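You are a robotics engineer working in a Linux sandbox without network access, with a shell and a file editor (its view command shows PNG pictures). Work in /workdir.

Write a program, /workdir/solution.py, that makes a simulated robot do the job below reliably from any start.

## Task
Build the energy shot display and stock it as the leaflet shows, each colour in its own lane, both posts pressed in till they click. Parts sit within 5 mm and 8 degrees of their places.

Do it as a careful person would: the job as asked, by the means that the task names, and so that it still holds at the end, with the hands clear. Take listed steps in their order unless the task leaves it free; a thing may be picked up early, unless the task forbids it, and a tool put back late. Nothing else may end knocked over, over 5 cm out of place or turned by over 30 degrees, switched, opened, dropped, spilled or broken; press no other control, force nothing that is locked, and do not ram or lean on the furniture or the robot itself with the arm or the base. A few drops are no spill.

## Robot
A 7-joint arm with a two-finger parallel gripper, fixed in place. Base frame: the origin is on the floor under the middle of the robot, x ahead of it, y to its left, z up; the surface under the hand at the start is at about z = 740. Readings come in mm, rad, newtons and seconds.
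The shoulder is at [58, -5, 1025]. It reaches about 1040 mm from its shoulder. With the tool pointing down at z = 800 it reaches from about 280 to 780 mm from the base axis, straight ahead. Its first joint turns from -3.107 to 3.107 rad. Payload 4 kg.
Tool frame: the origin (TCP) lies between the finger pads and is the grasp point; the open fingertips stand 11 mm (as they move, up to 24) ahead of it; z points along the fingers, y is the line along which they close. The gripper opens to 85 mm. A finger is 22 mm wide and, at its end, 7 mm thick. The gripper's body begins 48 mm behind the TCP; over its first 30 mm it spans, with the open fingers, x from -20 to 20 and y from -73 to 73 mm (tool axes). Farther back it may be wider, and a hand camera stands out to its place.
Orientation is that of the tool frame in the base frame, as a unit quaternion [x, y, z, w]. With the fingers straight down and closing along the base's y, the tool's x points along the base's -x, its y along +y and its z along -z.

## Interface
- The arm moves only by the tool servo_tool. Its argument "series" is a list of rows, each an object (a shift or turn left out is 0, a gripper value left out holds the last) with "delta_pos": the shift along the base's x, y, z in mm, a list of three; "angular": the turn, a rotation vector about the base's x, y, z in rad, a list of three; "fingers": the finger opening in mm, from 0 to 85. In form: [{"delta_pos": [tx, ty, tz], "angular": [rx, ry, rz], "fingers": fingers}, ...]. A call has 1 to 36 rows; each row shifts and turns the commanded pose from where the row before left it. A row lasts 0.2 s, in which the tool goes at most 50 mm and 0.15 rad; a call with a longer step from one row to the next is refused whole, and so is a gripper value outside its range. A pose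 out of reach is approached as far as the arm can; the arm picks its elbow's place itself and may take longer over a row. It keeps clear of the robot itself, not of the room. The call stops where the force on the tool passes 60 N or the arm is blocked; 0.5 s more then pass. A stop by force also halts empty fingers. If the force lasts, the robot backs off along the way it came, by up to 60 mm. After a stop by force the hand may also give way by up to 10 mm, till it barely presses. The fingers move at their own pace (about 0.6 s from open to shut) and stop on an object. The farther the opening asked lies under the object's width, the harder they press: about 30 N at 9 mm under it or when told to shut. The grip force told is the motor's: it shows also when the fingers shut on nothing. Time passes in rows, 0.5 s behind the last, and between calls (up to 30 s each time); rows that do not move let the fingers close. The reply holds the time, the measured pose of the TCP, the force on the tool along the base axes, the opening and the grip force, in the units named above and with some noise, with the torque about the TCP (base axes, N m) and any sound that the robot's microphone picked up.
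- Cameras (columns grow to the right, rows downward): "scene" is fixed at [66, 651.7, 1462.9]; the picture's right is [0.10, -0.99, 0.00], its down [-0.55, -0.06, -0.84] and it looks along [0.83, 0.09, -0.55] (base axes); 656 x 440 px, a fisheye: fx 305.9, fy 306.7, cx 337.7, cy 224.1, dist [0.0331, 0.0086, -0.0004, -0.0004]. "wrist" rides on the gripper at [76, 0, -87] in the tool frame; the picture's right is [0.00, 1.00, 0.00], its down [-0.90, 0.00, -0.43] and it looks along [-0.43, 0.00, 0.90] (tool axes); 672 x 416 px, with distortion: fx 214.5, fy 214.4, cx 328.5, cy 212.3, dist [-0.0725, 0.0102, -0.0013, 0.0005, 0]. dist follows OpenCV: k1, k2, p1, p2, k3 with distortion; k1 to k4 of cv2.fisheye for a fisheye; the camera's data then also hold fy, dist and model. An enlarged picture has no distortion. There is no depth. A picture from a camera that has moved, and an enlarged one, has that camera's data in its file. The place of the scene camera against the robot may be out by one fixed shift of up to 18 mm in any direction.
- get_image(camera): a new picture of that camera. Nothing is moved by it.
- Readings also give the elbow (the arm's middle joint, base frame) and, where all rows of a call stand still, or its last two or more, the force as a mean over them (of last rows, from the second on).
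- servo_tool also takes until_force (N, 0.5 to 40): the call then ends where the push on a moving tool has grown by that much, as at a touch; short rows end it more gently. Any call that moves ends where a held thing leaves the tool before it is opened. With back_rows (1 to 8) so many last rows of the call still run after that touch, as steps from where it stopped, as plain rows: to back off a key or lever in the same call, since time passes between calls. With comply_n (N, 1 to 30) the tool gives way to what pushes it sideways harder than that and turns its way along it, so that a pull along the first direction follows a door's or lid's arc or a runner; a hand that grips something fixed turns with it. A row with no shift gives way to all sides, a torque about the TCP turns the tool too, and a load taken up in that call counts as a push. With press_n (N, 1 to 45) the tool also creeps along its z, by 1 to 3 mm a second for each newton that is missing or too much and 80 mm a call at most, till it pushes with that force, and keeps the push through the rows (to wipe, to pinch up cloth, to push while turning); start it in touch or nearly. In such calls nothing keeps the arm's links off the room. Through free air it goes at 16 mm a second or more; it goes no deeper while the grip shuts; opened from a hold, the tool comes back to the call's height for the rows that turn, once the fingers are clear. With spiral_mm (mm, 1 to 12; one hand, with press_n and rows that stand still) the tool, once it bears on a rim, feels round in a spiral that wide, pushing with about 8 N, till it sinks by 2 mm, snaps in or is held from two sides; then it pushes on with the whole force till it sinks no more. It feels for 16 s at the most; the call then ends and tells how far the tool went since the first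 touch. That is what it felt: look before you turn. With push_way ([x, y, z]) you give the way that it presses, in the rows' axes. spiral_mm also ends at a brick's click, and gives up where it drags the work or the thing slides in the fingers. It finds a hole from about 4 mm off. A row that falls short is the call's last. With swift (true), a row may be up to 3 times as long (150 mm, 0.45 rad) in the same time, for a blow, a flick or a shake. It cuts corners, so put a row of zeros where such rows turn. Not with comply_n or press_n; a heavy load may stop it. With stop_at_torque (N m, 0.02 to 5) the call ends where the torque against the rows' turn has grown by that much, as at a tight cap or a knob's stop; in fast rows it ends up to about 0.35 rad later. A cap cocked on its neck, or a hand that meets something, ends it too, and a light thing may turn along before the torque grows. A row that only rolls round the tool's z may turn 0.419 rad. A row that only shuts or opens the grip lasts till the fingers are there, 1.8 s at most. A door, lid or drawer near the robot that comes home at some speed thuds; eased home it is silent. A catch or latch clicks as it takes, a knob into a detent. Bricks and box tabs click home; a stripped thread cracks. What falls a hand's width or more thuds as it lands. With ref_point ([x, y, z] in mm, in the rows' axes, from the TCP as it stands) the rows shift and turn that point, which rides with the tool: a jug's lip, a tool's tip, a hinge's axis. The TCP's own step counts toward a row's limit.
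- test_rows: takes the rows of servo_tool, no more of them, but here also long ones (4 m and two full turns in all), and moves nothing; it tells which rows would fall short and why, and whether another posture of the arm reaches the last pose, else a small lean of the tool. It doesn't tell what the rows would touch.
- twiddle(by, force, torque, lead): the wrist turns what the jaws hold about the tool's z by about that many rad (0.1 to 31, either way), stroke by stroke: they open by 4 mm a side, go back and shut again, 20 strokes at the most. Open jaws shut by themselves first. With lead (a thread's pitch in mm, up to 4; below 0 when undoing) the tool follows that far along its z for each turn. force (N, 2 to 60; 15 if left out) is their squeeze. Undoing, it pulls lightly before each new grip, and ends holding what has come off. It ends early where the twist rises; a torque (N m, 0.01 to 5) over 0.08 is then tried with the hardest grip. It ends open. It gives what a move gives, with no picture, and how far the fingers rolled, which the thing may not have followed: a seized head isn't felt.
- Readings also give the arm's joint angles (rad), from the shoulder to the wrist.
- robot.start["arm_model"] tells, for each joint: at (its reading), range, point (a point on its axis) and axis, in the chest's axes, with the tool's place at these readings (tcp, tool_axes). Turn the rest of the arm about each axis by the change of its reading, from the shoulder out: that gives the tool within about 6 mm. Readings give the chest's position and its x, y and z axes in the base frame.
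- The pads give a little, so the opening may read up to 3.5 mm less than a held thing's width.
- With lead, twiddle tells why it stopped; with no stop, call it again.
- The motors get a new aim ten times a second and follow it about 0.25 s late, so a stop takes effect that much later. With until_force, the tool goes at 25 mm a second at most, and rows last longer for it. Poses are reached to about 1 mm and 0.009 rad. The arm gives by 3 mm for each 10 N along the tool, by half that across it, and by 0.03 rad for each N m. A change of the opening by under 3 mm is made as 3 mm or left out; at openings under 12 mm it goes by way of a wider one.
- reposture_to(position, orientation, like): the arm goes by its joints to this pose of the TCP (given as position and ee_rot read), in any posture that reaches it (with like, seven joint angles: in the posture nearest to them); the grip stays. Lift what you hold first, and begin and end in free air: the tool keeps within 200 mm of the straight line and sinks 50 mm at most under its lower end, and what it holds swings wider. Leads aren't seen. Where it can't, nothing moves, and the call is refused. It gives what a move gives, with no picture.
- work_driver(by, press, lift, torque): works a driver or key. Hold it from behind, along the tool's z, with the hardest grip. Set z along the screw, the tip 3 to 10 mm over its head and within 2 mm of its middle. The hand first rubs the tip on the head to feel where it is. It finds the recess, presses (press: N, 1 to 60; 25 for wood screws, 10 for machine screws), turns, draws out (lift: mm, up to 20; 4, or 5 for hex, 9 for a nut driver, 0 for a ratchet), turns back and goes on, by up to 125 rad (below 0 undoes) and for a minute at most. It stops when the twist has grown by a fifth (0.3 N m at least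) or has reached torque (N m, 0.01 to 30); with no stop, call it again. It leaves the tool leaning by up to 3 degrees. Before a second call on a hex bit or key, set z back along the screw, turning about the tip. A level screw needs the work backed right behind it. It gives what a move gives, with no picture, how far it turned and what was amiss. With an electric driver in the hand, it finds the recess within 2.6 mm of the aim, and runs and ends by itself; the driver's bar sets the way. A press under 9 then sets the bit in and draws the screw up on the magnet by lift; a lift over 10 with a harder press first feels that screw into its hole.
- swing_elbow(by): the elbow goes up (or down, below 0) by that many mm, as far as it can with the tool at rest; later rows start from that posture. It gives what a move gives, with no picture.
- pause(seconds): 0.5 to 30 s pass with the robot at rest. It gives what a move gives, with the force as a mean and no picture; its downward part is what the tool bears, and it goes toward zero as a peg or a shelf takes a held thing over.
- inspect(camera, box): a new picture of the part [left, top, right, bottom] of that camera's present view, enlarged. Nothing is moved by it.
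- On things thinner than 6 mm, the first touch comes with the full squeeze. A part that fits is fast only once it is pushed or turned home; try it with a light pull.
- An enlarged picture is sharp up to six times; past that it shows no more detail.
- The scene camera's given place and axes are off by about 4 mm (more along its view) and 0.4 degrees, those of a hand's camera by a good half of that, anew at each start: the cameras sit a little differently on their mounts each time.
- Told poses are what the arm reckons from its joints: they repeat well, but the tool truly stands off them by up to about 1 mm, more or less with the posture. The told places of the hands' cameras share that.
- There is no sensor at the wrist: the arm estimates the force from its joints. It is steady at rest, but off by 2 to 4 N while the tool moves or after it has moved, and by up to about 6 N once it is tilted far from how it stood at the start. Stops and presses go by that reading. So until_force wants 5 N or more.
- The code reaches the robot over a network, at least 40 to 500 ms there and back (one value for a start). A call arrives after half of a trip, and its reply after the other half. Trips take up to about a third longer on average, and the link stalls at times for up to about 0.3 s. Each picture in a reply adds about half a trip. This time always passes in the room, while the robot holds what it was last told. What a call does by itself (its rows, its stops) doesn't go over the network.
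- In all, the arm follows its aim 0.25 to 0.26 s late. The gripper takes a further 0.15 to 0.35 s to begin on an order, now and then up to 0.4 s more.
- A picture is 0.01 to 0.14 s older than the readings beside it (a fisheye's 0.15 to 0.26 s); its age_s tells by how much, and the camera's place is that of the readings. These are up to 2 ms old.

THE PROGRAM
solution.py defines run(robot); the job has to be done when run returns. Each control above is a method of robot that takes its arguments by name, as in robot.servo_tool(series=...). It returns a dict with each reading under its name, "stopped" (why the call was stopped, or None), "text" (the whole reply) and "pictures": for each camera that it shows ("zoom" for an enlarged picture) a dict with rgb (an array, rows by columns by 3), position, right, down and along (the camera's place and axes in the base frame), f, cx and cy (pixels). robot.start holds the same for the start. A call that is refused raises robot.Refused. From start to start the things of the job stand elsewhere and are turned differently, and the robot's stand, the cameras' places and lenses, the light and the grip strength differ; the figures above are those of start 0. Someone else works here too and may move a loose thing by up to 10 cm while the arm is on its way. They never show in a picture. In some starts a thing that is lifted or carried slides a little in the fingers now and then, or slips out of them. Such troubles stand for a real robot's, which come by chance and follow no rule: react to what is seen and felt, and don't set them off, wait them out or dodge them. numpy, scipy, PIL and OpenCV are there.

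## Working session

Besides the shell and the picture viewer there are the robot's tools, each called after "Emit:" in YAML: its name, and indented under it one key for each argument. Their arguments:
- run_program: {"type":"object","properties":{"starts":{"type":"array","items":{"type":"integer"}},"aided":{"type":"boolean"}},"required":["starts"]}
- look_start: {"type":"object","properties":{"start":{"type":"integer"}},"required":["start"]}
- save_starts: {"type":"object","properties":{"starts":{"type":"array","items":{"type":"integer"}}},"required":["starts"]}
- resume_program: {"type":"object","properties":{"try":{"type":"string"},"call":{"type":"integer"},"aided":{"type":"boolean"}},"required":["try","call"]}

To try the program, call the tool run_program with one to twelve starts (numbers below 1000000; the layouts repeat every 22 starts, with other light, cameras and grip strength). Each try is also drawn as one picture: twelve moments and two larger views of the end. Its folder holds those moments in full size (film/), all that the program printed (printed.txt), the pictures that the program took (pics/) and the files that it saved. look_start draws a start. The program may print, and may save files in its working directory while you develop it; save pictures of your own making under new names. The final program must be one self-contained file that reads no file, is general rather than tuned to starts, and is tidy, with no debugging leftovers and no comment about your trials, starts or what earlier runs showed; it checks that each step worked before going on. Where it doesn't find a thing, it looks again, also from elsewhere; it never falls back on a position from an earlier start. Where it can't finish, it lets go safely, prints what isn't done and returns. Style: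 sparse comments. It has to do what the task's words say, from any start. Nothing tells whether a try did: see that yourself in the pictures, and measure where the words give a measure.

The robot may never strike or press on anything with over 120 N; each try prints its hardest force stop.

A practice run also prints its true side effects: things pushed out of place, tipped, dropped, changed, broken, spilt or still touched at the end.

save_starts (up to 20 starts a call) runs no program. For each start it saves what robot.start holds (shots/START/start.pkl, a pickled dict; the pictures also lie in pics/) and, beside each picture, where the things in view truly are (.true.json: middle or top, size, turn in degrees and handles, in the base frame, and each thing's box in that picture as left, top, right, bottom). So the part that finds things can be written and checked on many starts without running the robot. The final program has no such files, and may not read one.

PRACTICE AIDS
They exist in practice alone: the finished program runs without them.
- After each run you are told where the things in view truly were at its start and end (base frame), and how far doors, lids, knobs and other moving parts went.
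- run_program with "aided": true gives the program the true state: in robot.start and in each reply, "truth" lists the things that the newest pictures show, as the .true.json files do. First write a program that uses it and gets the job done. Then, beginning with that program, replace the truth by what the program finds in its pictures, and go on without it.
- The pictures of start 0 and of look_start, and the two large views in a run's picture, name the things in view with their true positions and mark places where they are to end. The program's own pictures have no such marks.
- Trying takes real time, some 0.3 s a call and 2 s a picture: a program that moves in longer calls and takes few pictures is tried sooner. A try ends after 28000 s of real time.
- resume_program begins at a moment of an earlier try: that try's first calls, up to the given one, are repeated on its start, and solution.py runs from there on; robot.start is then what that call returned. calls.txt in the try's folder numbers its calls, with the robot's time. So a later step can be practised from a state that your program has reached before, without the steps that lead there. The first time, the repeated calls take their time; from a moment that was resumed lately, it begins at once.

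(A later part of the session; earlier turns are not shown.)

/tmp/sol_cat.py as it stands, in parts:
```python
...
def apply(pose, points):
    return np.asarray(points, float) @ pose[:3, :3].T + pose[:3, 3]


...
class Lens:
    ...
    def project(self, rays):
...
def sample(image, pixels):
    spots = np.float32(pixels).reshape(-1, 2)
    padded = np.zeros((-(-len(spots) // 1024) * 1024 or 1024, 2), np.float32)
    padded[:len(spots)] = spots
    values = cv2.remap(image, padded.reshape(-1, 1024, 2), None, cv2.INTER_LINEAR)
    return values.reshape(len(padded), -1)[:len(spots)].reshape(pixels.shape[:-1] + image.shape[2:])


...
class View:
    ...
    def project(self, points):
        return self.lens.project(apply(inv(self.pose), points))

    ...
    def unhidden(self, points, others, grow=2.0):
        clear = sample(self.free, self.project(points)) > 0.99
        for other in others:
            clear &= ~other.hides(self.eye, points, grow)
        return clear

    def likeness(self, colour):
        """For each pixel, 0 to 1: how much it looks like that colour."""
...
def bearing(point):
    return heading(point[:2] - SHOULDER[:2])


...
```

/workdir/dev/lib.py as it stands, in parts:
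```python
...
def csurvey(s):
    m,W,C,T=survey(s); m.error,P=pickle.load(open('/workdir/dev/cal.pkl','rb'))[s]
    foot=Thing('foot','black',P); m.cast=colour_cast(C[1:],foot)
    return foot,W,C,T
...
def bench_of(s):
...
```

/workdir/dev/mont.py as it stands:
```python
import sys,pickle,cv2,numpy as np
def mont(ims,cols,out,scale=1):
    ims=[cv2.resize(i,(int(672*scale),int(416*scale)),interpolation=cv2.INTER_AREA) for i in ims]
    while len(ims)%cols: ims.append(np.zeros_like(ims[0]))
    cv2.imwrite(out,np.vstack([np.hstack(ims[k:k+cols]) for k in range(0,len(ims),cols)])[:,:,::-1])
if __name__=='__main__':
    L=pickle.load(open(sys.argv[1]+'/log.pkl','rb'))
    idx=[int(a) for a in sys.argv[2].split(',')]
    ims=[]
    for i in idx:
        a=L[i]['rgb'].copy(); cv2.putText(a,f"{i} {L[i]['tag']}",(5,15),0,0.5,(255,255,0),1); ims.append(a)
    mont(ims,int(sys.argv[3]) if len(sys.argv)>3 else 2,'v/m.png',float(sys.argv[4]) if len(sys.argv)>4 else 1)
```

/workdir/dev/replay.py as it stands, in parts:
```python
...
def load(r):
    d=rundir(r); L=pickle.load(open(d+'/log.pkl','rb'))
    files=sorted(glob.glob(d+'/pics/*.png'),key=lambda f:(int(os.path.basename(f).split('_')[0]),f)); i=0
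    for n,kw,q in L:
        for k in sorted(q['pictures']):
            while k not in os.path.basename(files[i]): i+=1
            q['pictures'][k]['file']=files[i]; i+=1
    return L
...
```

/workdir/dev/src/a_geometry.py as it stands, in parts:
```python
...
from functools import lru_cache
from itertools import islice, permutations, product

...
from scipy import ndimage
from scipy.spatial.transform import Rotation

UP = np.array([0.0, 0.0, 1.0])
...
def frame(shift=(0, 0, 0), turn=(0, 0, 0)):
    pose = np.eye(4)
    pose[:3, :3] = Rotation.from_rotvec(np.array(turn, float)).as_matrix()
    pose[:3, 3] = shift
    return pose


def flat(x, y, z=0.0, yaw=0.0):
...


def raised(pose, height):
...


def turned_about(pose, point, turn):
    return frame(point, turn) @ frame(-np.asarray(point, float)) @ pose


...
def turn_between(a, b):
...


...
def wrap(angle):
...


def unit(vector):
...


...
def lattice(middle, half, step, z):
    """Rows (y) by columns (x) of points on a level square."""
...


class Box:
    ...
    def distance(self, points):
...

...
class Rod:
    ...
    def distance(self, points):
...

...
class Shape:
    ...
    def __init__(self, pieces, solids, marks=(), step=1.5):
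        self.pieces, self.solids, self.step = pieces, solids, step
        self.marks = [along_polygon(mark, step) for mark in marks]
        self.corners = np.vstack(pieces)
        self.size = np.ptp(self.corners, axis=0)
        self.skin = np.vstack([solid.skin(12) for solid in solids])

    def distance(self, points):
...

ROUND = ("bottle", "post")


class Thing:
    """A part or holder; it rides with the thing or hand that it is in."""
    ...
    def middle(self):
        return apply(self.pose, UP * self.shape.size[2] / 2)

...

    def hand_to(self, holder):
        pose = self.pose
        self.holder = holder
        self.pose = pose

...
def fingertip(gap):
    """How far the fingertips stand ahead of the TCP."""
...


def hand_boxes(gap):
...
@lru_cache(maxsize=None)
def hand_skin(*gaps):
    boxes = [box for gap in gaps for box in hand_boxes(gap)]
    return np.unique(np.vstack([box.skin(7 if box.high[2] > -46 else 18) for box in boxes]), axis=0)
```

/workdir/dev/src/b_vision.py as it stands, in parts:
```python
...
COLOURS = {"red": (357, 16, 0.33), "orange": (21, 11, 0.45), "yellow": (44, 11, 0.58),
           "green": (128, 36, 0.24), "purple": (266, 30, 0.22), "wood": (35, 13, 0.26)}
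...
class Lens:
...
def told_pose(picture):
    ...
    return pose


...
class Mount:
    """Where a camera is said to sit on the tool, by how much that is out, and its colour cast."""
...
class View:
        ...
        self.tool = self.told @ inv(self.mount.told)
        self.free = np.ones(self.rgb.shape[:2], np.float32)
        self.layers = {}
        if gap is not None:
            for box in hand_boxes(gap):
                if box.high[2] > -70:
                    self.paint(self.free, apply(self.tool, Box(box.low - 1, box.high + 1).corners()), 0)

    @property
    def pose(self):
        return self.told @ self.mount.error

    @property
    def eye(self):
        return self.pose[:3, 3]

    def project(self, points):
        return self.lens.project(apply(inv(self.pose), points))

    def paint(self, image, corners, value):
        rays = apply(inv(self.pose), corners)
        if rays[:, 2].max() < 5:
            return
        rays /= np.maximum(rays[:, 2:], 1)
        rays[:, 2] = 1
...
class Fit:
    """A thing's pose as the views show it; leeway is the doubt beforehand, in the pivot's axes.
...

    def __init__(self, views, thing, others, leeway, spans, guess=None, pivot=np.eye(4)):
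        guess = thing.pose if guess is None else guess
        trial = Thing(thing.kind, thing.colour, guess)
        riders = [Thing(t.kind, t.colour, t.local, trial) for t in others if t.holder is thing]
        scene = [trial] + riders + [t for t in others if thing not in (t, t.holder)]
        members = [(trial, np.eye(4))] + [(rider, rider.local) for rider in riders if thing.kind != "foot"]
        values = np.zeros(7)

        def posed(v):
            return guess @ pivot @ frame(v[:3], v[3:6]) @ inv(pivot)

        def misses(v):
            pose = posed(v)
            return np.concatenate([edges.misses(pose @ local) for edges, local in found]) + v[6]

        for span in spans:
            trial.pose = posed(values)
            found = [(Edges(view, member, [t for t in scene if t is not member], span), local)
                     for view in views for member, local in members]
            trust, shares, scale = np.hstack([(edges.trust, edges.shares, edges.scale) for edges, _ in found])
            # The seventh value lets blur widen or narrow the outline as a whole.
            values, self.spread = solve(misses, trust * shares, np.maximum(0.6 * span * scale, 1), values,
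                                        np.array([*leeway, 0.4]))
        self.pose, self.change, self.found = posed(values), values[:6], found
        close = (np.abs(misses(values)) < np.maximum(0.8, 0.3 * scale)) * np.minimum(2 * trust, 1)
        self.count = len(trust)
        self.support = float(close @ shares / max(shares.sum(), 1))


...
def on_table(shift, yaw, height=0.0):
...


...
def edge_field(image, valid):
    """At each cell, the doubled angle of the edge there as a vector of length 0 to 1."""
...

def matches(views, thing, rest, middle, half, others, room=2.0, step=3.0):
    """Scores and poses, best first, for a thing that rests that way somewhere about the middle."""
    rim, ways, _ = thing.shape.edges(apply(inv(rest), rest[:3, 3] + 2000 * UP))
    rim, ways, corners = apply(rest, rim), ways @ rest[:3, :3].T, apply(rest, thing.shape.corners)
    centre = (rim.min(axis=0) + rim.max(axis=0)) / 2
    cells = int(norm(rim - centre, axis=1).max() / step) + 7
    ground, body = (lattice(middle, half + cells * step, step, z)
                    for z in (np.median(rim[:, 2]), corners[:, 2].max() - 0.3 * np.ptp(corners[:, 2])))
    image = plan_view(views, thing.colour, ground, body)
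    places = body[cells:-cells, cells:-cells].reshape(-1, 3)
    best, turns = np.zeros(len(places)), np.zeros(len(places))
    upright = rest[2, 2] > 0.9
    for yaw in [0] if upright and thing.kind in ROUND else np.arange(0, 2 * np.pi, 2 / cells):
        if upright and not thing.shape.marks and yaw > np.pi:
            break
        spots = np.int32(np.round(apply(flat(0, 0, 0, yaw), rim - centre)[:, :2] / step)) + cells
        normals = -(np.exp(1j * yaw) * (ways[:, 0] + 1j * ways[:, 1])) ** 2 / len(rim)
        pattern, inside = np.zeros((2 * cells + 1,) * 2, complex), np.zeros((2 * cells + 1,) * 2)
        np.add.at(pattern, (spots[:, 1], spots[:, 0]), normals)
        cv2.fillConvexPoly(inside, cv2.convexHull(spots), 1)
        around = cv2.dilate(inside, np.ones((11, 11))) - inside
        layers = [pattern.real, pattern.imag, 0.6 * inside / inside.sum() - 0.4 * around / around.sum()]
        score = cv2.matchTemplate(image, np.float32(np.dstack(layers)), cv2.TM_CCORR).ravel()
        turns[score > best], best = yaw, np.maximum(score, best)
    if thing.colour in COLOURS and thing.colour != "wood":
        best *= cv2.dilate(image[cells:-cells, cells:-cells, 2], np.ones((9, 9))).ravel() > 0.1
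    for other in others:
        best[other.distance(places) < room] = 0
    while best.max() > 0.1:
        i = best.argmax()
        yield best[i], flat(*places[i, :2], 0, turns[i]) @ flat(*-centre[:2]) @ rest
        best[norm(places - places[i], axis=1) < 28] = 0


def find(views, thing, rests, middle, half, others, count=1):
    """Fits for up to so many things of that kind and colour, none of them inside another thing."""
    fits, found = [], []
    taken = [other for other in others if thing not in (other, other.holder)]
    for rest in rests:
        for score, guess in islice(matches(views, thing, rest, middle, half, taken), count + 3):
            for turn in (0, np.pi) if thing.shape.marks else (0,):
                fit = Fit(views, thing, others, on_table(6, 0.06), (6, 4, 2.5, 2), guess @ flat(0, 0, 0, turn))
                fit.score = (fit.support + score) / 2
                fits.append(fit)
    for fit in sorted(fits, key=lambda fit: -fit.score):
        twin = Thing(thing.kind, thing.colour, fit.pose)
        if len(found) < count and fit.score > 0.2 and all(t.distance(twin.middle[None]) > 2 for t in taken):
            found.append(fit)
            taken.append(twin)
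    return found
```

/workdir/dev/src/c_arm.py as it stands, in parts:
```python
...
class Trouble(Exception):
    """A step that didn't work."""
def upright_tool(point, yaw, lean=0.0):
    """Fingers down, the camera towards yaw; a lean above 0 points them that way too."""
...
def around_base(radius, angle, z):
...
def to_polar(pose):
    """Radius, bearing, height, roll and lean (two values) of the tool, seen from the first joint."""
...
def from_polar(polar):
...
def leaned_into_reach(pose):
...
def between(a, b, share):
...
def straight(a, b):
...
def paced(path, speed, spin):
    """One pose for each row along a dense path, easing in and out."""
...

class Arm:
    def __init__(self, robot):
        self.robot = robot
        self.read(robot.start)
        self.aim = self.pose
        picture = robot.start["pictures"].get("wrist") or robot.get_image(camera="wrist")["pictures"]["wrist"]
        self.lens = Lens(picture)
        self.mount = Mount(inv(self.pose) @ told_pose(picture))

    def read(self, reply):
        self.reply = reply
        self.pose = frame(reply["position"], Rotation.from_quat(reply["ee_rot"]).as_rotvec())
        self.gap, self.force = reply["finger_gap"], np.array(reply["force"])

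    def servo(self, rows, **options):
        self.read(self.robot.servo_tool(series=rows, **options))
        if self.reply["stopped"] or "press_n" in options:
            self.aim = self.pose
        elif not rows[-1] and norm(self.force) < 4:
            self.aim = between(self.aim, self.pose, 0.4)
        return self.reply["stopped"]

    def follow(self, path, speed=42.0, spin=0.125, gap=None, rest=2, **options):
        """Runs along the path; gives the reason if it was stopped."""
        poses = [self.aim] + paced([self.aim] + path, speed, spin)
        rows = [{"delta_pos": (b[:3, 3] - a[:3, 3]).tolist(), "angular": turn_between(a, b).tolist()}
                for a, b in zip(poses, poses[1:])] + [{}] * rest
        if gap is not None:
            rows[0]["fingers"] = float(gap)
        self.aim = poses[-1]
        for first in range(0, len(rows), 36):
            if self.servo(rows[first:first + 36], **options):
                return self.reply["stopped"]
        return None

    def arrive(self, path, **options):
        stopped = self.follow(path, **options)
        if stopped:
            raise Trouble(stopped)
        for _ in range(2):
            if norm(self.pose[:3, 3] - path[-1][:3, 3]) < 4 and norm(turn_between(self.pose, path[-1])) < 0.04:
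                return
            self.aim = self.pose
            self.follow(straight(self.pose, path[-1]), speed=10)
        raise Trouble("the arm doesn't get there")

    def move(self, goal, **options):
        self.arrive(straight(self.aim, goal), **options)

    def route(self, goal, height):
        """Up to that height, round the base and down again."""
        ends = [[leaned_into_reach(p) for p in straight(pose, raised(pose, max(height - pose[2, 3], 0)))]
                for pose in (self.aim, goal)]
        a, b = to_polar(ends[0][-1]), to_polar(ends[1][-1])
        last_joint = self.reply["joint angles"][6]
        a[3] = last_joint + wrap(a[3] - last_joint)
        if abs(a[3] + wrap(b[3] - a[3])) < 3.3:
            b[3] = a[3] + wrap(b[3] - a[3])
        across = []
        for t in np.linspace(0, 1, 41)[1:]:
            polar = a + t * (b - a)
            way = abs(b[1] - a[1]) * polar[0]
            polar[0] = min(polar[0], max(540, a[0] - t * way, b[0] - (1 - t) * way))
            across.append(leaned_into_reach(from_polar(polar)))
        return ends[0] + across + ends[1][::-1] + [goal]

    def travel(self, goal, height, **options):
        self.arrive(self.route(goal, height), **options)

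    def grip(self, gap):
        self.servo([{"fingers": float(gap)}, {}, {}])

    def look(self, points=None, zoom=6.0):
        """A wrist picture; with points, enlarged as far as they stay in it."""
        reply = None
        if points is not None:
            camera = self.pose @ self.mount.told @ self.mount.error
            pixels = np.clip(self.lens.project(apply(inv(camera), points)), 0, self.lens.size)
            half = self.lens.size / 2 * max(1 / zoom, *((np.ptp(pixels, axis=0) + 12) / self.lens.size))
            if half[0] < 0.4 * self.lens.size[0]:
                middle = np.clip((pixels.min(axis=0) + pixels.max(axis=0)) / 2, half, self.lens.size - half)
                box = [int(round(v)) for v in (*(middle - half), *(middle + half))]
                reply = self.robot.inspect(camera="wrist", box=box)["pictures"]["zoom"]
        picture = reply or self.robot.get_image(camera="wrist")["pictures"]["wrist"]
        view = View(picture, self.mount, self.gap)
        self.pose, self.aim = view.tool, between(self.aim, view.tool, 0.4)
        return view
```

```bash
cd /workdir/dev && cat > t_grey.py <<'E'
from lib import *
ims=[]
for s in (22,24,25,28,32,35,40):
    foot,W,C,T=csurvey(s); b=bench_of(s); out={}
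    def hsv(name,pts,but):
        r=[]
        for v in W:
            v.likeness('red'); ok=v.unhidden(pts,[t for t in b.things if t not in but],1)
            r.append(sample(v.layers['hsv'],v.project(pts))[ok])
        r=np.vstack(r); out.setdefault(name,[]).append(r)
    for t in b.things:
        if t.kind=='divider':
            hsv('divface',apply(t.pose,list(product(range(-45,46,5),[0],range(24,44,4)))),[t])
            hsv('divtop',apply(t.pose,list(product(range(-45,46,5),[0],[56]))),[t])
        if t.kind=='post': hsv('post',apply(t.pose,[(0,0,z) for z in range(40,125,3)]),[t])
    hsv('foot',apply(foot.pose,list(product(range(-100,101,5),(-100,-77,67,95),[28]))),[foot,b.foot])
    hsv('table',apply(foot.pose,list(product(range(-150,151,5),(130,150),[0]))),[])
    print(s,'  '.join('%s h%3d s%.2f-%.2f v%.2f-%.2f'%(k,np.median(np.vstack(v)[:,0]),*np.percentile(np.vstack(v)[:,1],(10,90)),*np.percentile(np.vstack(v)[:,2],(10,90))) for k,v in out.items()))
    if s in(22,24): ims+= [np.uint8(W[1].rgb),np.uint8(W[3].rgb)]
mont(ims,2,'/workdir/v/m.png',1)
E
python3 t_grey.py
```

```text
22 divface h 79 s0.03-0.06 v0.36-0.55  divtop h188 s0.03-0.07 v0.61-0.71  post h 60 s0.07-0.18 v0.41-0.46  foot h210 s0.10-0.15 v0.21-0.31  table h 60 s0.08-0.12 v0.41-0.56
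24 divface h 70 s0.07-0.15 v0.29-0.54  divtop h132 s0.06-0.08 v0.55-0.67  post h 81 s0.11-0.19 v0.34-0.39  foot h180 s0.09-0.12 v0.18-0.28  table h 89 s0.12-0.13 v0.50-0.62
25 divface h 80 s0.15-0.19 v0.31-0.41  divtop h112 s0.10-0.13 v0.45-0.67  post h 87 s0.14-0.25 v0.30-0.38  foot h153 s0.11-0.14 v0.17-0.30  table h 88 s0.18-0.19 v0.38-0.51
28 divface h 70 s0.10-0.17 v0.34-0.71  divtop h 82 s0.09-0.11 v0.64-0.77  post h 66 s0.18-0.23 v0.38-0.43  foot h142 s0.07-0.10 v0.16-0.26  table h 72 s0.19-0.22 v0.39-0.55
32 divface h 42 s0.17-0.23 v0.35-0.49  divtop h 43 s0.15-0.20 v0.52-0.65  post h 43 s0.21-0.39 v0.35-0.45  foot h 61 s0.05-0.11 v0.16-0.28  table h 46 s0.28-0.30 v0.45-0.59
35 divface h 40 s0.14-0.19 v0.33-0.42  divtop h 40 s0.09-0.14 v0.60-0.70  post h 49 s0.20-0.31 v0.32-0.39  foot h149 s0.01-0.06 v0.18-0.27  table h 54 s0.21-0.25 v0.47-0.64
40 divface h 71 s0.07-0.16 v0.32-0.60  divtop h107 s0.07-0.09 v0.59-0.73  post h 69 s0.16-0.29 v0.34-0.43  foot h177 s0.09-0.12 v0.20-0.31  table h 78 s0.21-0.24 v0.42-0.56
```

View /workdir/v/m.png

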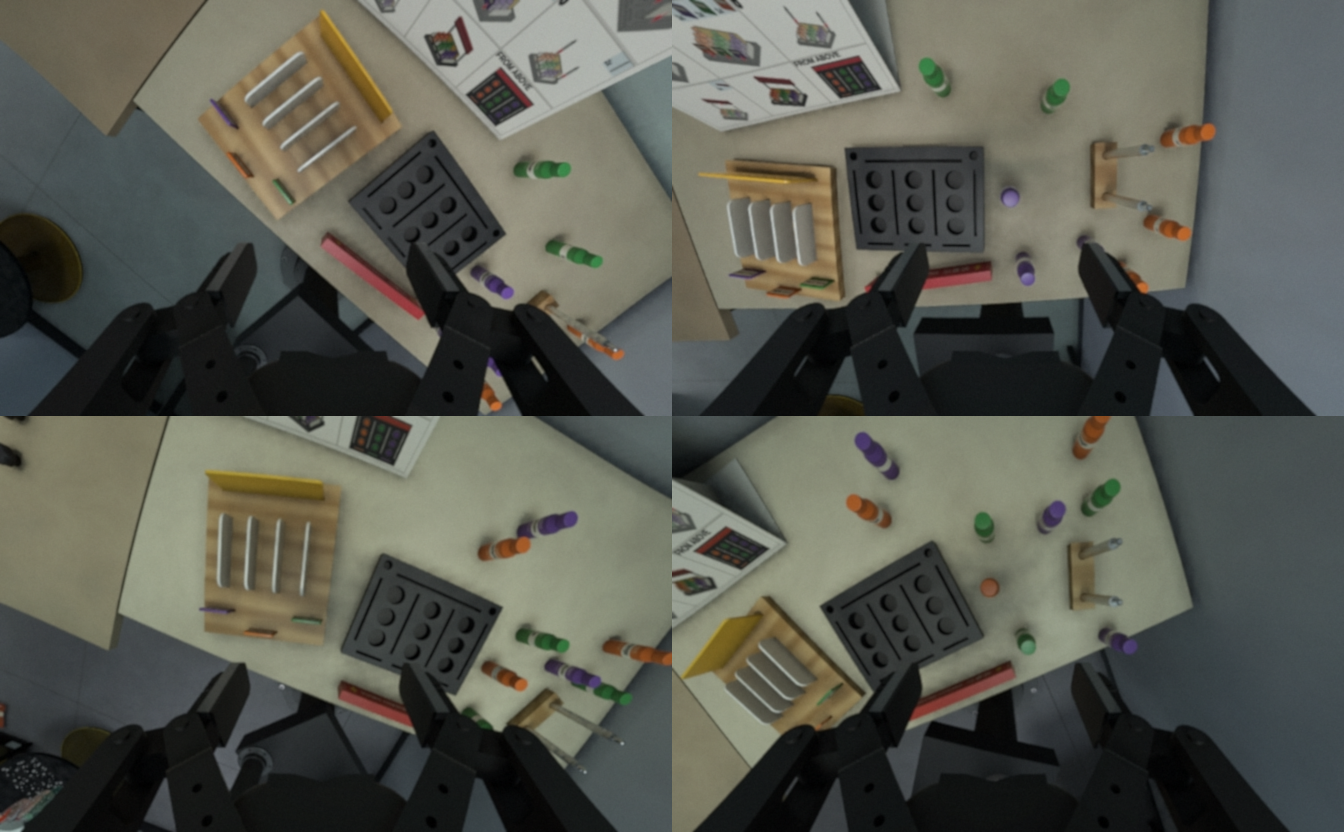

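```bash
cd /workdir/dev && cat > /tmp/t.py <<'E'
import sys; sys.path.insert(0,'/workdir/dev')
from lib import *
for s in range(20):
    d=pickle.load(open(f'/workdir/shots/{s}/start.pkl','rb'))
    print(s,np.array(d['position']),round(bearing(np.array(d['position'])),2),np.array(d['joint angles']))
print([j['range'] for j in d['arm_model']['joints']] if 'joints' in d['arm_model'] else d['arm_model'].keys())
for r in ('013_start9','013_start19','012_start2'):
    L=pickle.load(open(f'/workdir/runs/{r}/log.pkl','rb'))
    J=np.array([np.array(q['joint angles'])-[bearing(np.array(q['position'])),0,0,0,0,0,0] for n,k,q in L if 'joint angles' in q]); print(r,J.min(0),J.max(0),J[100:].min(0),J[100:].max(0))
print([ (n,list(q)) for n,k,q in L[:7]][1:7:5])
E
python3 /tmp/t.py
```

```text
0 [ 539.7   71.  1004.9] 0.15 [-0.38  0.62 -0.93  1.39  0.49  1.38  2.59]
1 [ 291.7  355.4 1015. ] 0.99 [ 0.98  0.3  -0.01  1.59  0.    1.24  2.15]
2 [543.2 -34.  997.9] -0.07 [ 0.41  0.52  0.78  1.45 -0.37  1.32 -2.75]
3 [ 436.1 -145.2 1049.1] -0.37 [ 0.04  0.25  0.53  1.59 -0.13  1.34 -2.63]
4 [ 439.1  135.8 1047.2] 0.34 [-0.4   0.42 -1.08  1.56  0.38  1.39  2.42]
5 [ 452.1   84.1 1028.4] 0.21 [-0.55  0.45 -1.11  1.61  0.41  1.34  2.52]
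6 [ 491.  -233.5 1060.4] -0.5 [-0.14  0.47  0.61  1.27 -0.26  1.48 -2.43]
7 [ 446.7  109.9 1062.5] 0.28 [-0.49  0.43 -1.14  1.52  0.39  1.44  2.48]
8 [ 381.1  257.  1098.7] 0.67 [ 0.46  0.25 -0.28  1.41  0.07  1.49  2.4 ]
9 [505.6 -99.5 986.9] -0.22 [ 0.29  0.47  0.78  1.57 -0.34  1.25 -2.6 ]
10 [ 428.8  166.7 1060.3] 0.42 [-0.02  0.28 -0.59  1.53  0.16  1.38  2.56]
11 [ 500.7 -172.4  981.6] -0.37 [ 0.09  0.5   0.73  1.52 -0.35  1.25 -2.45]
12 [ 455.3  -62.  1093.1] -0.16 [ 0.18  0.21  0.44  1.48 -0.09  1.47 -2.88]
13 [ 424.5   97.6 1089.9] 0.26 [-0.67  0.49 -1.45  1.52  0.48  1.56  2.37]
14 [ 443.1  136.8 1043.2] 0.34 [-0.36  0.41 -1.01  1.56  0.35  1.37  2.45]
15 [ 465.3   15.7 1054.1] 0.04 [ 2.26 -0.73  1.47  1.59  0.73  1.63  2.37]
16 [ 284.   361.4 1083.3] 1.02 [ 1.    0.27 -0.01  1.42  0.    1.45  2.12]
17 [ 220.9  399.5 1010.8] 1.19 [ 1.17  0.33 -0.02  1.58  0.01  1.23  1.95]
18 [ 451.2  -89.  1096. ] -0.22 [ 0.02  0.21  0.31  1.47 -0.07  1.48 -2.85]
19 [ 150.8  396.  1070.9] 1.35 [ 1.31  0.23 -0.04  1.51  0.01  1.4   1.79]
dict_keys(['at', 'range', 'point', 'axis', 'slides', 'tcp', 'tool_axes'])
013_start9 [-0.59  0.31 -0.94  0.51 -0.61  0.4  -2.76] [0.53 1.19 0.78 2.18 0.78 1.56 2.37] [-0.59  0.41 -0.94  0.51 -0.61  0.4  -2.76] [0.53 1.17 0.77 2.18 0.78 1.56 2.37]
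013_start19 [-0.95  0.22 -0.86  0.43 -0.65  0.3  -2.01] [0.54 1.25 0.76 2.32 0.72 1.81 2.  ] [-0.53  0.33 -0.77  0.43  0.07  0.64 -1.94] [ 0.1   1.25 -0.02  2.02  0.72  1.48  0.82]
012_start2 [-0.79  0.21 -1.3   0.5  -0.41  0.21 -2.92] [0.48 1.2  0.78 2.32 1.07 1.49 2.15] [-0.79  0.37 -1.3   0.5  -0.41  0.21 -2.92] [0.34 1.2  0.46 2.32 1.07 1.46 2.15]
[('get_image', ['stopped', 'text', 'taken', 'truth', 'pictures']), ('inspect', ['stopped', 'text', '2.10 times; it has an f, cx and cy of its own', 'truth', 'pictures'])]
```

```bash
cd /workdir && grep -n "grey post \[" runs/013_start6/printed.txt; awk '/## grey post \[118/{p=1} p' runs/013_start6/printed.txt | tr -s ' ' | cut -c1-200; python3 - <<'E'
import pickle
L=pickle.load(open('/workdir/runs/013_start6/log.pkl','rb'))
i=[i for i,(n,k,q) in enumerate(L) if 'press_n' in k][-1]
print(L[i][2]['text'][:900]); print(L[i+1][2]['text'][:500])
E
```

```text
401:## grey post [-118.   88.]
426:## grey post [118.  88.]
## grey post [118. 88.]
 c332 732s servo 17 [686.3, -334.2, 945.6] F [-1.8, -0.7, -0.2] g 36.4 0.0 
 f117 c333 wood stand n 344 sup 0.77 [0.46 0.01 0. ] [ 0. 0. -1.14] sd [0.26 0.38 0. ]
 f118 c333 grey post n 260 sup 0.84 [ 0.14 -0.06 0. ] [0. 0. 0.01] sd [0.29 0.18 0. ]
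 c334 734s servo 5 [687.3, -334.8, 932.1] F [-2.5, -0.2, 0.0] g 36.4 0.0 
 c335 738s servo 18 {'until_force': 10} [687.3, -334.8, 853.3] F [-0.2, 0.3, -0.2] g 36.4 0.1 
 c336 740s servo 3 [687.4, -334.8, 853.5] F [-0.3, 0.3, -0.2] g 16.0 30.8 
 held [-0.22 -0. -0.73]
 c337 742s servo 5 [686.9, -334.5, 884.6] F [-0.1, 1.1, -0.6] g 16.0 31.0 
 c339 748s servo 21 [757.5, 145.4, 963.4] F [-1.6, 0.8, -1.2] g 16.0 30.6 
 f119 c340 black foot n 164 sup 0.51 [0.21 1. 0. ] [ 0. 0. -0.04] sd [0.45 0.61 0. ]
 c341 750s servo 7 [757.4, 146.1, 907.0] F [-0.3, 0.6, -0.1] g 16.0 30.5 
 f120 c343 black foot n 141 sup 0.53 [-0.34 -0.55 0. ] [ 0. 0. -0.06] sd [0.36 0.17 0. ]
 f121 c343 grey post n 133 sup 0.62 [-0.2 -0.04 0. ] [ 0. -0.28 0. ] sd [0.85 0.1 0. ]
 watch [-0.72 0.04 -0.04] 0.62
 c344 754s servo 7 [757.3, 146.3, 886.2] F [-0.6, -0.9, -0.4] g 16.0 30.8 
 c345 759s servo 21 {'until_force': 8} [758.3, 146.1, 855.7] F [-1.3, 0.1, 6.9] g 16.0 30.4 
 down [ 1.28 -0.13 -20.84] False
 c346 761s servo 6 {'press_n': 16} [761.2, 147.0, 855.2] F [-3.1, -0.2, 15.2] g 16.0 30.7 
 press 16 [ 5.23 0.01 -21.34] None
 c347 763s servo 6 {'press_n': 26} [759.2, 146.4, 850.5] F [-18.3, -4.4, 23.7] g 16.0 30.5 {'heard': 'snap'}
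 press 26 [ 6.1 -0.16 -25.98] snap
 c348 765s servo 3 [757.9, 145.9, 851.3] F [-1.7, -0.5, 1.5] g 30.4 0.0 {'out of reach, approached as far as the arm can': "row 1 (row 1: the arm can't take that pose from this posture; short by 0.0 m
 c349 768s servo 11 [760.5, 146.7, 922.0] F [0.0, 0.3, 0.3] g 30.4 0.1 
 c350 770s servo 4 [759.2, 146.6, 941.0] F [-0.8, 1.3, 0.1] g 30.4 0.0 
 f122 c351 grey post n 258 sup 0.84 [-2.06 -0.31 1.5 ] [-0.08 1.23 0.03] sd [0.55 0.1 1.21]
 seen [-2.06 -0.31 1.5 ] 0.84
## red header [ 0. 88.]
 c352 775s servo 18 [305.5, 43.9, 838.3] F [0.1, -1.0, 0.8] g 42.4 0.2 
 f123 c353 red header n 182 sup 0.99 [-1.67 0.9 0. ] [ 0. 0. -0.16] sd [0.38 0.36 0. ]
 c354 777s servo 5 [306.0, 41.5, 825.3] F [-1.4, 0.3, 0.4] g 42.4 0.0 
 c355 780s servo 11 {'until_force': 10} [305.9, 41.7, 780.9] F [1.9, -0.5, 1.8] g 42.4 0.1 
 c356 782s servo 3 [306.1, 41.6, 780.9] F [2.1, -1.4, 1.3] g 22.0 40.1 
 held [ 0.25 -0. -0.16]
 c357 784s servo 5 [305.7, 40.8, 810.8] F [1.4, -0.5, -1.4] g 22.0 40.0 
 c359 790s servo 22 [674.5, 139.0, 969.0] F [-1.9, -1.3, -1.1] g 22.0 40.5 
 f124 c360 black foot n 75 sup 0.91 [1.53 0.88 0. ] [0. 0. 0.07] sd [0.82 1.04 0. ]
 c361 792s servo 5 [675.7, 139.9, 956.6] F [-0.5, -0.6, -1.5] g 22.0 40.5 
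 f125 c363 black foot n 77 sup 0.92 [0.03 0.09 0. ] [0. 0. 0.01] sd [0.68 0.67 0. ]
 f126 c363 red header n 118 sup 0.99 [-0.02 0.12 0. ] [ 0. -0.18 0. ] sd [0.62 0.11 0. ]
 watch [-0.14 -0.12 0.09] 0.99
 c364 795s servo 4 [675.5, 139.8, 949.0] F [-1.2, 0.5, -1.2] g 22.0 40.5 
 c365 798s servo 19 {'until_force': 8} [674.9, 139.2, 937.9] F [-3.3, -1.7, -0.1] g 22.0 40.1 stopped in row 10: FORCE 
 down [-0.83 -0.77 -0.9 ] True
 c366 799s servo 13 {'until_force': 8} [675.1, 139.6, 938.0] F [-4.8, -2.6, 1.3] g 22.0 40.6 stopped in row 4: FORCE 
 down [-0.53 -0.35 -0.86] True
 c368 815s servo 10 {'press_n': 8, 'spiral_mm': 4} [694.0, 135.2, 938.0] F [-2.3, -0.3, -0.7] g 22.0 40.2 stopped in row 10: it sank and bears again, or is held from two sides {'the tool went since th
 spiral [17.87 -7.25 -0.78] True
 c369 817s servo 3 [693.9, 135.2, 938.2] F [-0.4, 0.4, -1.9] g 36.4 0.6 
 c370 819s servo 7 [693.7, 135.0, 975.4] F [-1.2, -0.4, 0.7] g 36.4 0.1 
 f127 c371 red header n 133 sup 0.28 [-0.16 1.51 -3.17] [-1.73 0.06 0.24] sd [0.87 0.74 2.35]
 seen [-0.16 1.51 -3.17] 0.28
cpu 57 clock None
 .
clock: 814.9
position: [694.0, 135.2, 938.0]
ee_rot: [0.954, 0.05, 0.295, -0.012]
force: [-2.3, -0.3, -0.7]
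mean force: [-4.5, -1.47, 5.89]
moment: [0.09, -0.4, 0.05]
finger_gap: 22.0
finger_force: 40.2
joint angles: [0.387, 0.56, 0.208, 1.658, -0.07, 0.339, -0.08]
elbow: [270.1, 80.1, 1380.1]
joints allow a turn about the tool's z of: [3.84, -4.189]
the tool went since the first touch: [18.6, -4.9, 0.1]
chest position: [0.1, 0.1, 1024.6]
chest axes: [[1.0, 0.0, 0.0], [0.0, 1.0, 0.0], [0.0, 0.0, 1.0]]
stopped in row 10: it sank and bears again, or is held from two sides; the commanded pose is now the measured one
clock: 816.7
position: [693.9, 135.2, 938.2]
ee_rot: [0.954, 0.05, 0.294, -0.012]
force: [-0.4, 0.4, -1.9]
mean force: [-0.71, 0.45, -2.0]
moment: [-0.19, -0.33, -0.05]
finger_gap: 36.4
finger_force: 0.6
joint angles: [0.387, 0.56, 0.208, 1.655, -0.07, 0.344, -0.08]
elbow: [270.1, 80.1, 1380.1]
joints allow a turn about the tool's z of: [3.84, -4.189]
chest position: [0.1, 0.1, 1024.6]
chest axes: [[1.0, 0.0, 0.0], [0.0, 1.0, 0.0], [0.0, 0.0, 1.0]]
```

```bash
cd /workdir/dev && mkdir -p old4 && cp src/*.py old4/ && python3 - <<'E'
import re
def sub(f,a,b,n=1):
    s=open(f).read(); assert s.count(a)>=1,(f,a); open(f,'w').write(s.replace(a,b) if n==0 else s.replace(a,b,n))
A,B,C='src/a_geometry.py','src/b_vision.py','src/c_arm.py'
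sub(A,"from itertools import islice, permutations, product","from itertools import chain, islice, permutations, product")
sub(A,"from scipy.spatial.transform","from scipy.spatial import ConvexHull\nfrom scipy.spatial.transform")
sub(A,'''def turned_about(''','''def backed_off(tool, distance):
    return tool @ flat(0, 0, -distance)


def turned_about(''')
sub(A,'''ROUND = ("bottle", "post")
''','''ROUND = ("bottle", "post")
LONG = ("panel", "divider", "header")
HOLDERS = ("foot", "rack", "stand")
''')
sub(A,'''        self.size = np.ptp(self.corners, axis=0)
''','''        self.size = np.ptp(self.corners, axis=0)
        self.middle = UP * self.size[2] / 2
''')
sub(A,"return apply(self.pose, UP * self.shape.size[2] / 2)","return apply(self.pose, self.shape.middle)")
sub(A,'''    def hand_to(self, holder):''','''    @property
    def skin(self):
        return apply(self.pose, self.shape.skin)

    @property
    def upright(self):
        return self.pose[2, 2] > 0.999

    def hand_to(self, holder):''')
sub(A,'''def hand_skin(*gaps):
    boxes = [box for gap in gaps for box in hand_boxes(gap)]
''','''def hand_skin(*gaps):
    """Points on the hand at these openings, bar the very fingertips, which may touch what lies below."""
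    boxes = [Box(box.low, np.minimum(box.high, (99, 99, fingertip(gap) - 5))) for gap in gaps for box in hand_boxes(gap)]
''')
# Fit pivot in the base frame
sub(B,"guess=None, pivot=np.eye(4)):\n        guess = thing.pose if guess is None else guess\n","""guess=None, pivot=None):
        guess = thing.pose if guess is None else guess
        pivot = frame(apply(guess, thing.shape.middle)) if pivot is None else pivot
""")
sub(B,"return guess @ pivot @ frame(v[:3], v[3:6]) @ inv(pivot)","return pivot @ frame(v[:3], v[3:6]) @ inv(pivot) @ guess")
s=open(B).read(); s=s[:s.index("def find(")]+'''def find(views, thing, level, middle, half, others, count=1):
    """Fits for up to so many such things that stand on that level, none of them inside another thing."""
    fits, found = [], []
    taken = [other for other in others if thing not in (other, other.holder)]
    for score, guess in islice(matches(views, thing, level, middle, half, taken), count + 3):
        for turn in (0, np.pi) if thing.shape.marks else (0,):
            fits.append(Fit(views, thing, others, on_table(6, 0.06), (6, 4, 2.5, 2), guess @ flat(0, 0, 0, turn)))
            fits[-1].score = (fits[-1].support + score) / 2
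    for fit in sorted(fits, key=lambda fit: -fit.score):
        twin = Thing(thing.kind, thing.colour, fit.pose)
        if len(found) < count and fit.score > 0.38 and all(t.distance(twin.middle[None]) > 2 for t in taken):
            found.append(fit)
            taken.append(twin)
    return found
'''
open(B,'w').write(s)
sub(B,'''def matches(views, thing, rest, middle, half, others, room=2.0, step=3.0):
    """Scores and poses, best first, for a thing that rests that way somewhere about the middle."""
    rim, ways, _ = thing.shape.edges(apply(inv(rest), rest[:3, 3] + 2000 * UP))
    rim, ways, corners = apply(rest, rim), ways @ rest[:3, :3].T, apply(rest, thing.shape.corners)
    centre = (rim.min(axis=0) + rim.max(axis=0)) / 2
    cells = int(norm(rim - centre, axis=1).max() / step) + 7
    ground, body = (lattice(middle, half + cells * step, step, z)
                    for z in (np.median(rim[:, 2]), corners[:, 2].max() - 0.3 * np.ptp(corners[:, 2])))
''','''def matches(views, thing, level, middle, half, others, room=2.0, step=3.0):
    """Scores and poses, best first, for a thing that stands on that level somewhere about the middle."""
    rim, ways, _ = thing.shape.edges(2000 * UP)
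    cells = int(norm(rim[:, :2], axis=1).max() / step) + 7
    ground, body = (lattice(middle, half + cells * step, step, level + z)
                    for z in (np.median(rim[:, 2]), 0.7 * thing.shape.size[2]))
''')
sub(B,'''    upright = rest[2, 2] > 0.9
    for yaw in [0] if upright and thing.kind in ROUND else np.arange(0, 2 * np.pi, 2 / cells):
        if upright and not thing.shape.marks and yaw > np.pi:
            break
        spots = np.int32(np.round(apply(flat(0, 0, 0, yaw), rim - centre)[:, :2] / step)) + cells
''','''    for yaw in [0] if thing.kind in ROUND else np.arange(0, np.pi * (2 if thing.shape.marks else 1), 2 / cells):
        spots = np.int32(np.round(apply(flat(0, 0, 0, yaw), rim)[:, :2] / step)) + cells
''')
sub(B,"yield best[i], flat(*places[i, :2], 0, turns[i]) @ flat(*-centre[:2]) @ rest","yield best[i], flat(*places[i, :2], level, turns[i])")

s=open(C).read(); s=s[:s.index("class Arm:")]+'''class Arm:
    def __init__(self, robot):
        self.robot, self.load, self.sounds = robot, None, ""
        self.read(robot.start)
        self.aim = self.pose
        picture = robot.start["pictures"].get("wrist") or robot.get_image(camera="wrist")["pictures"]["wrist"]
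        self.lens = Lens(picture)
        self.mount = Mount(inv(self.pose) @ told_pose(picture))

    def read(self, reply):
        self.pose = frame(reply["position"], Rotation.from_quat(reply["ee_rot"]).as_rotvec())
        self.gap, self.squeeze, self.joints = reply["finger_gap"], reply["finger_force"], reply["joint angles"]
        self.sounds += reply.get("heard") or ""

    @property
    def gripping(self):
        return self.gap > 2 and self.squeeze > 5

    def servo(self, rows, **options):
        reply = self.robot.servo_tool(series=rows, **options)
        self.read(reply)
        if reply["stopped"] or "press_n" in options:
            self.aim = self.pose
        elif not rows[-1] and norm(reply["force"]) < 4:
            self.aim = between(self.aim, self.pose, 0.4)
        if self.load and (not self.gripping or "left the tool" in (reply["stopped"] or "")):
            self.aim = self.pose
            self.unload(None)
            raise Trouble("it slipped out of the fingers")
        return reply["stopped"]

    def follow(self, path, speed=42.0, spin=0.125, gap=None, rest=2, **options):
        """Runs along the path; gives the reason if it was stopped."""
        poses = [self.aim] + paced([self.aim] + path, speed, spin)
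        rows = [{"delta_pos": (b[:3, 3] - a[:3, 3]).tolist(), "angular": turn_between(a, b).tolist()}
                for a, b in zip(poses, poses[1:])] + [{}] * rest
        if gap is not None:
            rows[0]["fingers"] = float(gap)
        self.aim = poses[-1]
        for first in range(0, len(rows), 36):
            stopped = self.servo(rows[first:first + 36], **options)
            if stopped:
                return stopped
        return None

    def arrive(self, path, **options):
        stopped = self.follow(path, **options)
        for _ in range(2):
            if norm(self.pose[:3, 3] - path[-1][:3, 3]) < 4 and norm(turn_between(self.pose, path[-1])) < 0.04:
                return
            if stopped:
                break
            self.aim = self.pose
            stopped = self.follow(straight(self.pose, path[-1]), speed=10, until_force=15)
        self.aim = self.pose
        raise Trouble("the hand met something" if stopped else "the arm doesn't get there")

    def move(self, goal, **options):
        self.arrive([leaned_into_reach(pose) for pose in straight(self.aim, goal)], **options)

    def arc(self, goal, height):
        """Poses at that height that lead round the base from above the tool to above the goal."""
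        a, b = to_polar(self.aim), to_polar(goal)
        a[2], b[2], a[3] = height, height, self.joints[6] + wrap(a[3] - self.joints[6])
        if abs(a[3] + wrap(b[3] - a[3])) < 3.3:
            b[3] = a[3] + wrap(b[3] - a[3])
        poses = []
        for share in np.linspace(0, 1, 41):
            polar = a + share * (b - a)
            way = abs(b[1] - a[1]) * polar[0]
            polar[0] = min(polar[0], max(540, a[0] - share * way, b[0] - (1 - share) * way))
            poses.append(from_polar(polar))
        return poses

    def untwist(self):
        """An arm that reaches over backwards would run out of turn at its first joint."""
        angle = bearing(self.pose[:3, 3])
        if abs(self.joints[0] - angle) > 1.2 or min(self.joints[3], self.joints[5]) < 0:
            goal = upright_tool(around_base(400, angle, 1130), angle)
            self.move(raised(self.aim, goal[2, 3] - self.aim[2, 3]))
            self.read(self.robot.reposture_to(position=goal[:3, 3].tolist(), like=[angle, 0.3, 0, 1.4, 0, 1.4, 0],
                                              orientation=Rotation.from_matrix(goal[:3, :3]).as_quat().tolist()))
            self.aim = self.pose

    def grip(self, gap):
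        self.servo([{"fingers": float(gap)}, {}, {}])

    def unload(self, holder):
        self.load.hand_to(holder)
        self.load = None

'''+s[s.index("    def look(self, points=None"):]
open(C,'w').write(s)
E
cat > src/bb_fallen.py <<'E'


# ---------------------------------------------------------------- searching for fallen parts

def unexplained(view, colour, others):
    """The edges and the colour in a view that the known things don't account for."""
    valid = view.free.copy()
    for other in others:
        points = apply(other.pose, other.shape.edges(apply(inv(other.pose), view.eye))[0])
        pixels = view.project(points)[view.unhidden(points, [t for t in others if t is not other], 0)]
        valid[tuple(np.int32(np.round(pixels[:, ::-1])).T)] = 0
        if other.colour == colour or other.kind == "leaflet":
            view.paint(valid, other.corners, 0)
    like = view.likeness(colour) * cv2.erode(valid, np.ones((3, 3))) if colour in COLOURS else 0 * valid
    return np.float32(np.dstack([edge_field(view.rgb, valid), like]))


def card_scores(view, image, thing, middles, turns):
    """How well the part's outline, taken as a flat card, lies on the image in each of many poses."""
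    rim, ways, _ = thing.shape.edges(thing.shape.middle - (0, 2000, 0))
    chosen = np.linspace(0, len(rim), 28, endpoint=False).astype(int)
    rim, ways = (rim[chosen] - thing.shape.middle)[:, ::2], ways[chosen][:, ::2]
    middles = apply(inv(view.pose), middles)
    axes = turns.transpose(0, 2, 1)[:, ::2] @ view.pose[:3, :3]
    if thing.kind in ROUND:
        axes[:, 0] = unit(np.cross(axes[:, 1], middles))
    pixels, onward = (view.lens.project(np.float32(middles[:, None] + points @ axes)) for points in (rim, rim + ways))
    along = (onward - pixels) @ (1, 1j) * middles[:, 2:] / view.lens.focal[0]
    edges = sample(image, pixels)[..., :2] @ (1, -1j)
    inside = sample(image, pixels + 0.15 * (pixels.mean(axis=1, keepdims=True) - pixels))[..., 2]
    return (0.5 * inside - (edges * along ** 2).real / np.maximum(np.abs(along) ** 2, 0.3)).mean(axis=1)


def squared(thing, pose):
    """The pose with a round part's x laid level, and an axis that is nearly plumb made quite so."""
    if thing.kind in ROUND:
        pose = pose @ flat(0, 0, 0, np.arctan2(-pose[2, 0], pose[2, 1]))
    axis = pose[:3, np.abs(pose[2, :3]).argmax()]
    turn = np.cross(axis, UP) * np.sign(axis[2])
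    return turned_about(pose, apply(pose, thing.shape.middle), turn * (norm(turn) < 0.05))


def find_fallen(views, thing, middle, half, others, ground):
    """Fits for a part that may lie any way; ground gives the height of what lies under points."""
    others = [other for other in others if other is not thing]
    images = [unexplained(view, thing.colour, others) for view in views]
    ends = np.array(list(product(*zip(-thing.shape.size / 2, thing.shape.size / 2))))
    random, count = np.random.default_rng(0), 60000
    tilts = random.normal(size=(count, 2)) * random.choice((0.02, 0.25, 0.7), (count, 2))
    tilts[:, 1] += random.choice((0, np.pi / 2), count, p=(0.25, 0.75))
    turns = Rotation.from_euler("ZYX", np.c_[random.uniform(0, 2 * np.pi, count), tilts]).as_matrix()
    middles = middle + random.uniform(-half, half, (count, 3))
    middles[:, 2] = 0
    body = middles[:, None] + np.vstack([ends, 0.4 * ends]) @ turns.transpose(0, 2, 1)
    lifts = np.sort(ground(body) - body[..., 2], axis=1)
    middles[:, 2] = lifts[np.arange(count), random.choice((-1, -1, -2, -4), count)]
    for blur in np.geomspace(5, 1, 12):
        scores = sum(card_scores(view, cv2.GaussianBlur(image, (0, 0), blur) * np.float32([blur, blur, 1]),
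                                 thing, middles, turns) for view, image in zip(views, images)) / len(views)
        # The best pose in each small cell lives on, so that several places stay in the running.
        order = np.argsort(-scores)
        best = order[np.sort(np.unique(middles[order] // 12, axis=0, return_index=True)[1])[:60]]
        kept = scores[best], middles[best], turns[best]
        shifts, swings = random.normal(size=(2, 80, len(best), 3)) * blur * np.linspace(0, 1.5, 80)[:, None, None]
        swings /= np.maximum(norm(thing.shape.size * (1 - np.eye(3)), axis=1) / 3, 20)
        middles = (kept[1] + shifts).reshape(-1, 3)
        turns = np.tile(kept[2], (80, 1, 1)) @ Rotation.from_rotvec(swings.reshape(-1, 3)).as_matrix()
    fits = []
    for score, place, turn in islice(zip(*kept), 6):
        for flip in (0, np.pi):
            guess = frame(place, Rotation.from_matrix(turn).as_rotvec()) @ frame(turn=(0, flip, 0))
            fit = Fit(views, thing, others, (5, 5, 5, 0.1, 0.1, 0.1), (8, 5, 3, 2), guess @ frame(-thing.shape.middle))
            fit.score, fit.pose = (fit.support + score) / 2, squared(thing, fit.pose)
            fits.append(fit)
    return sorted(fits, key=lambda fit: -fit.score)
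E
ls src
```

```text
a_geometry.py
b_vision.py
bb_fallen.py
c_arm.py
d_bench.py
e_plan.py
f_job.py
```

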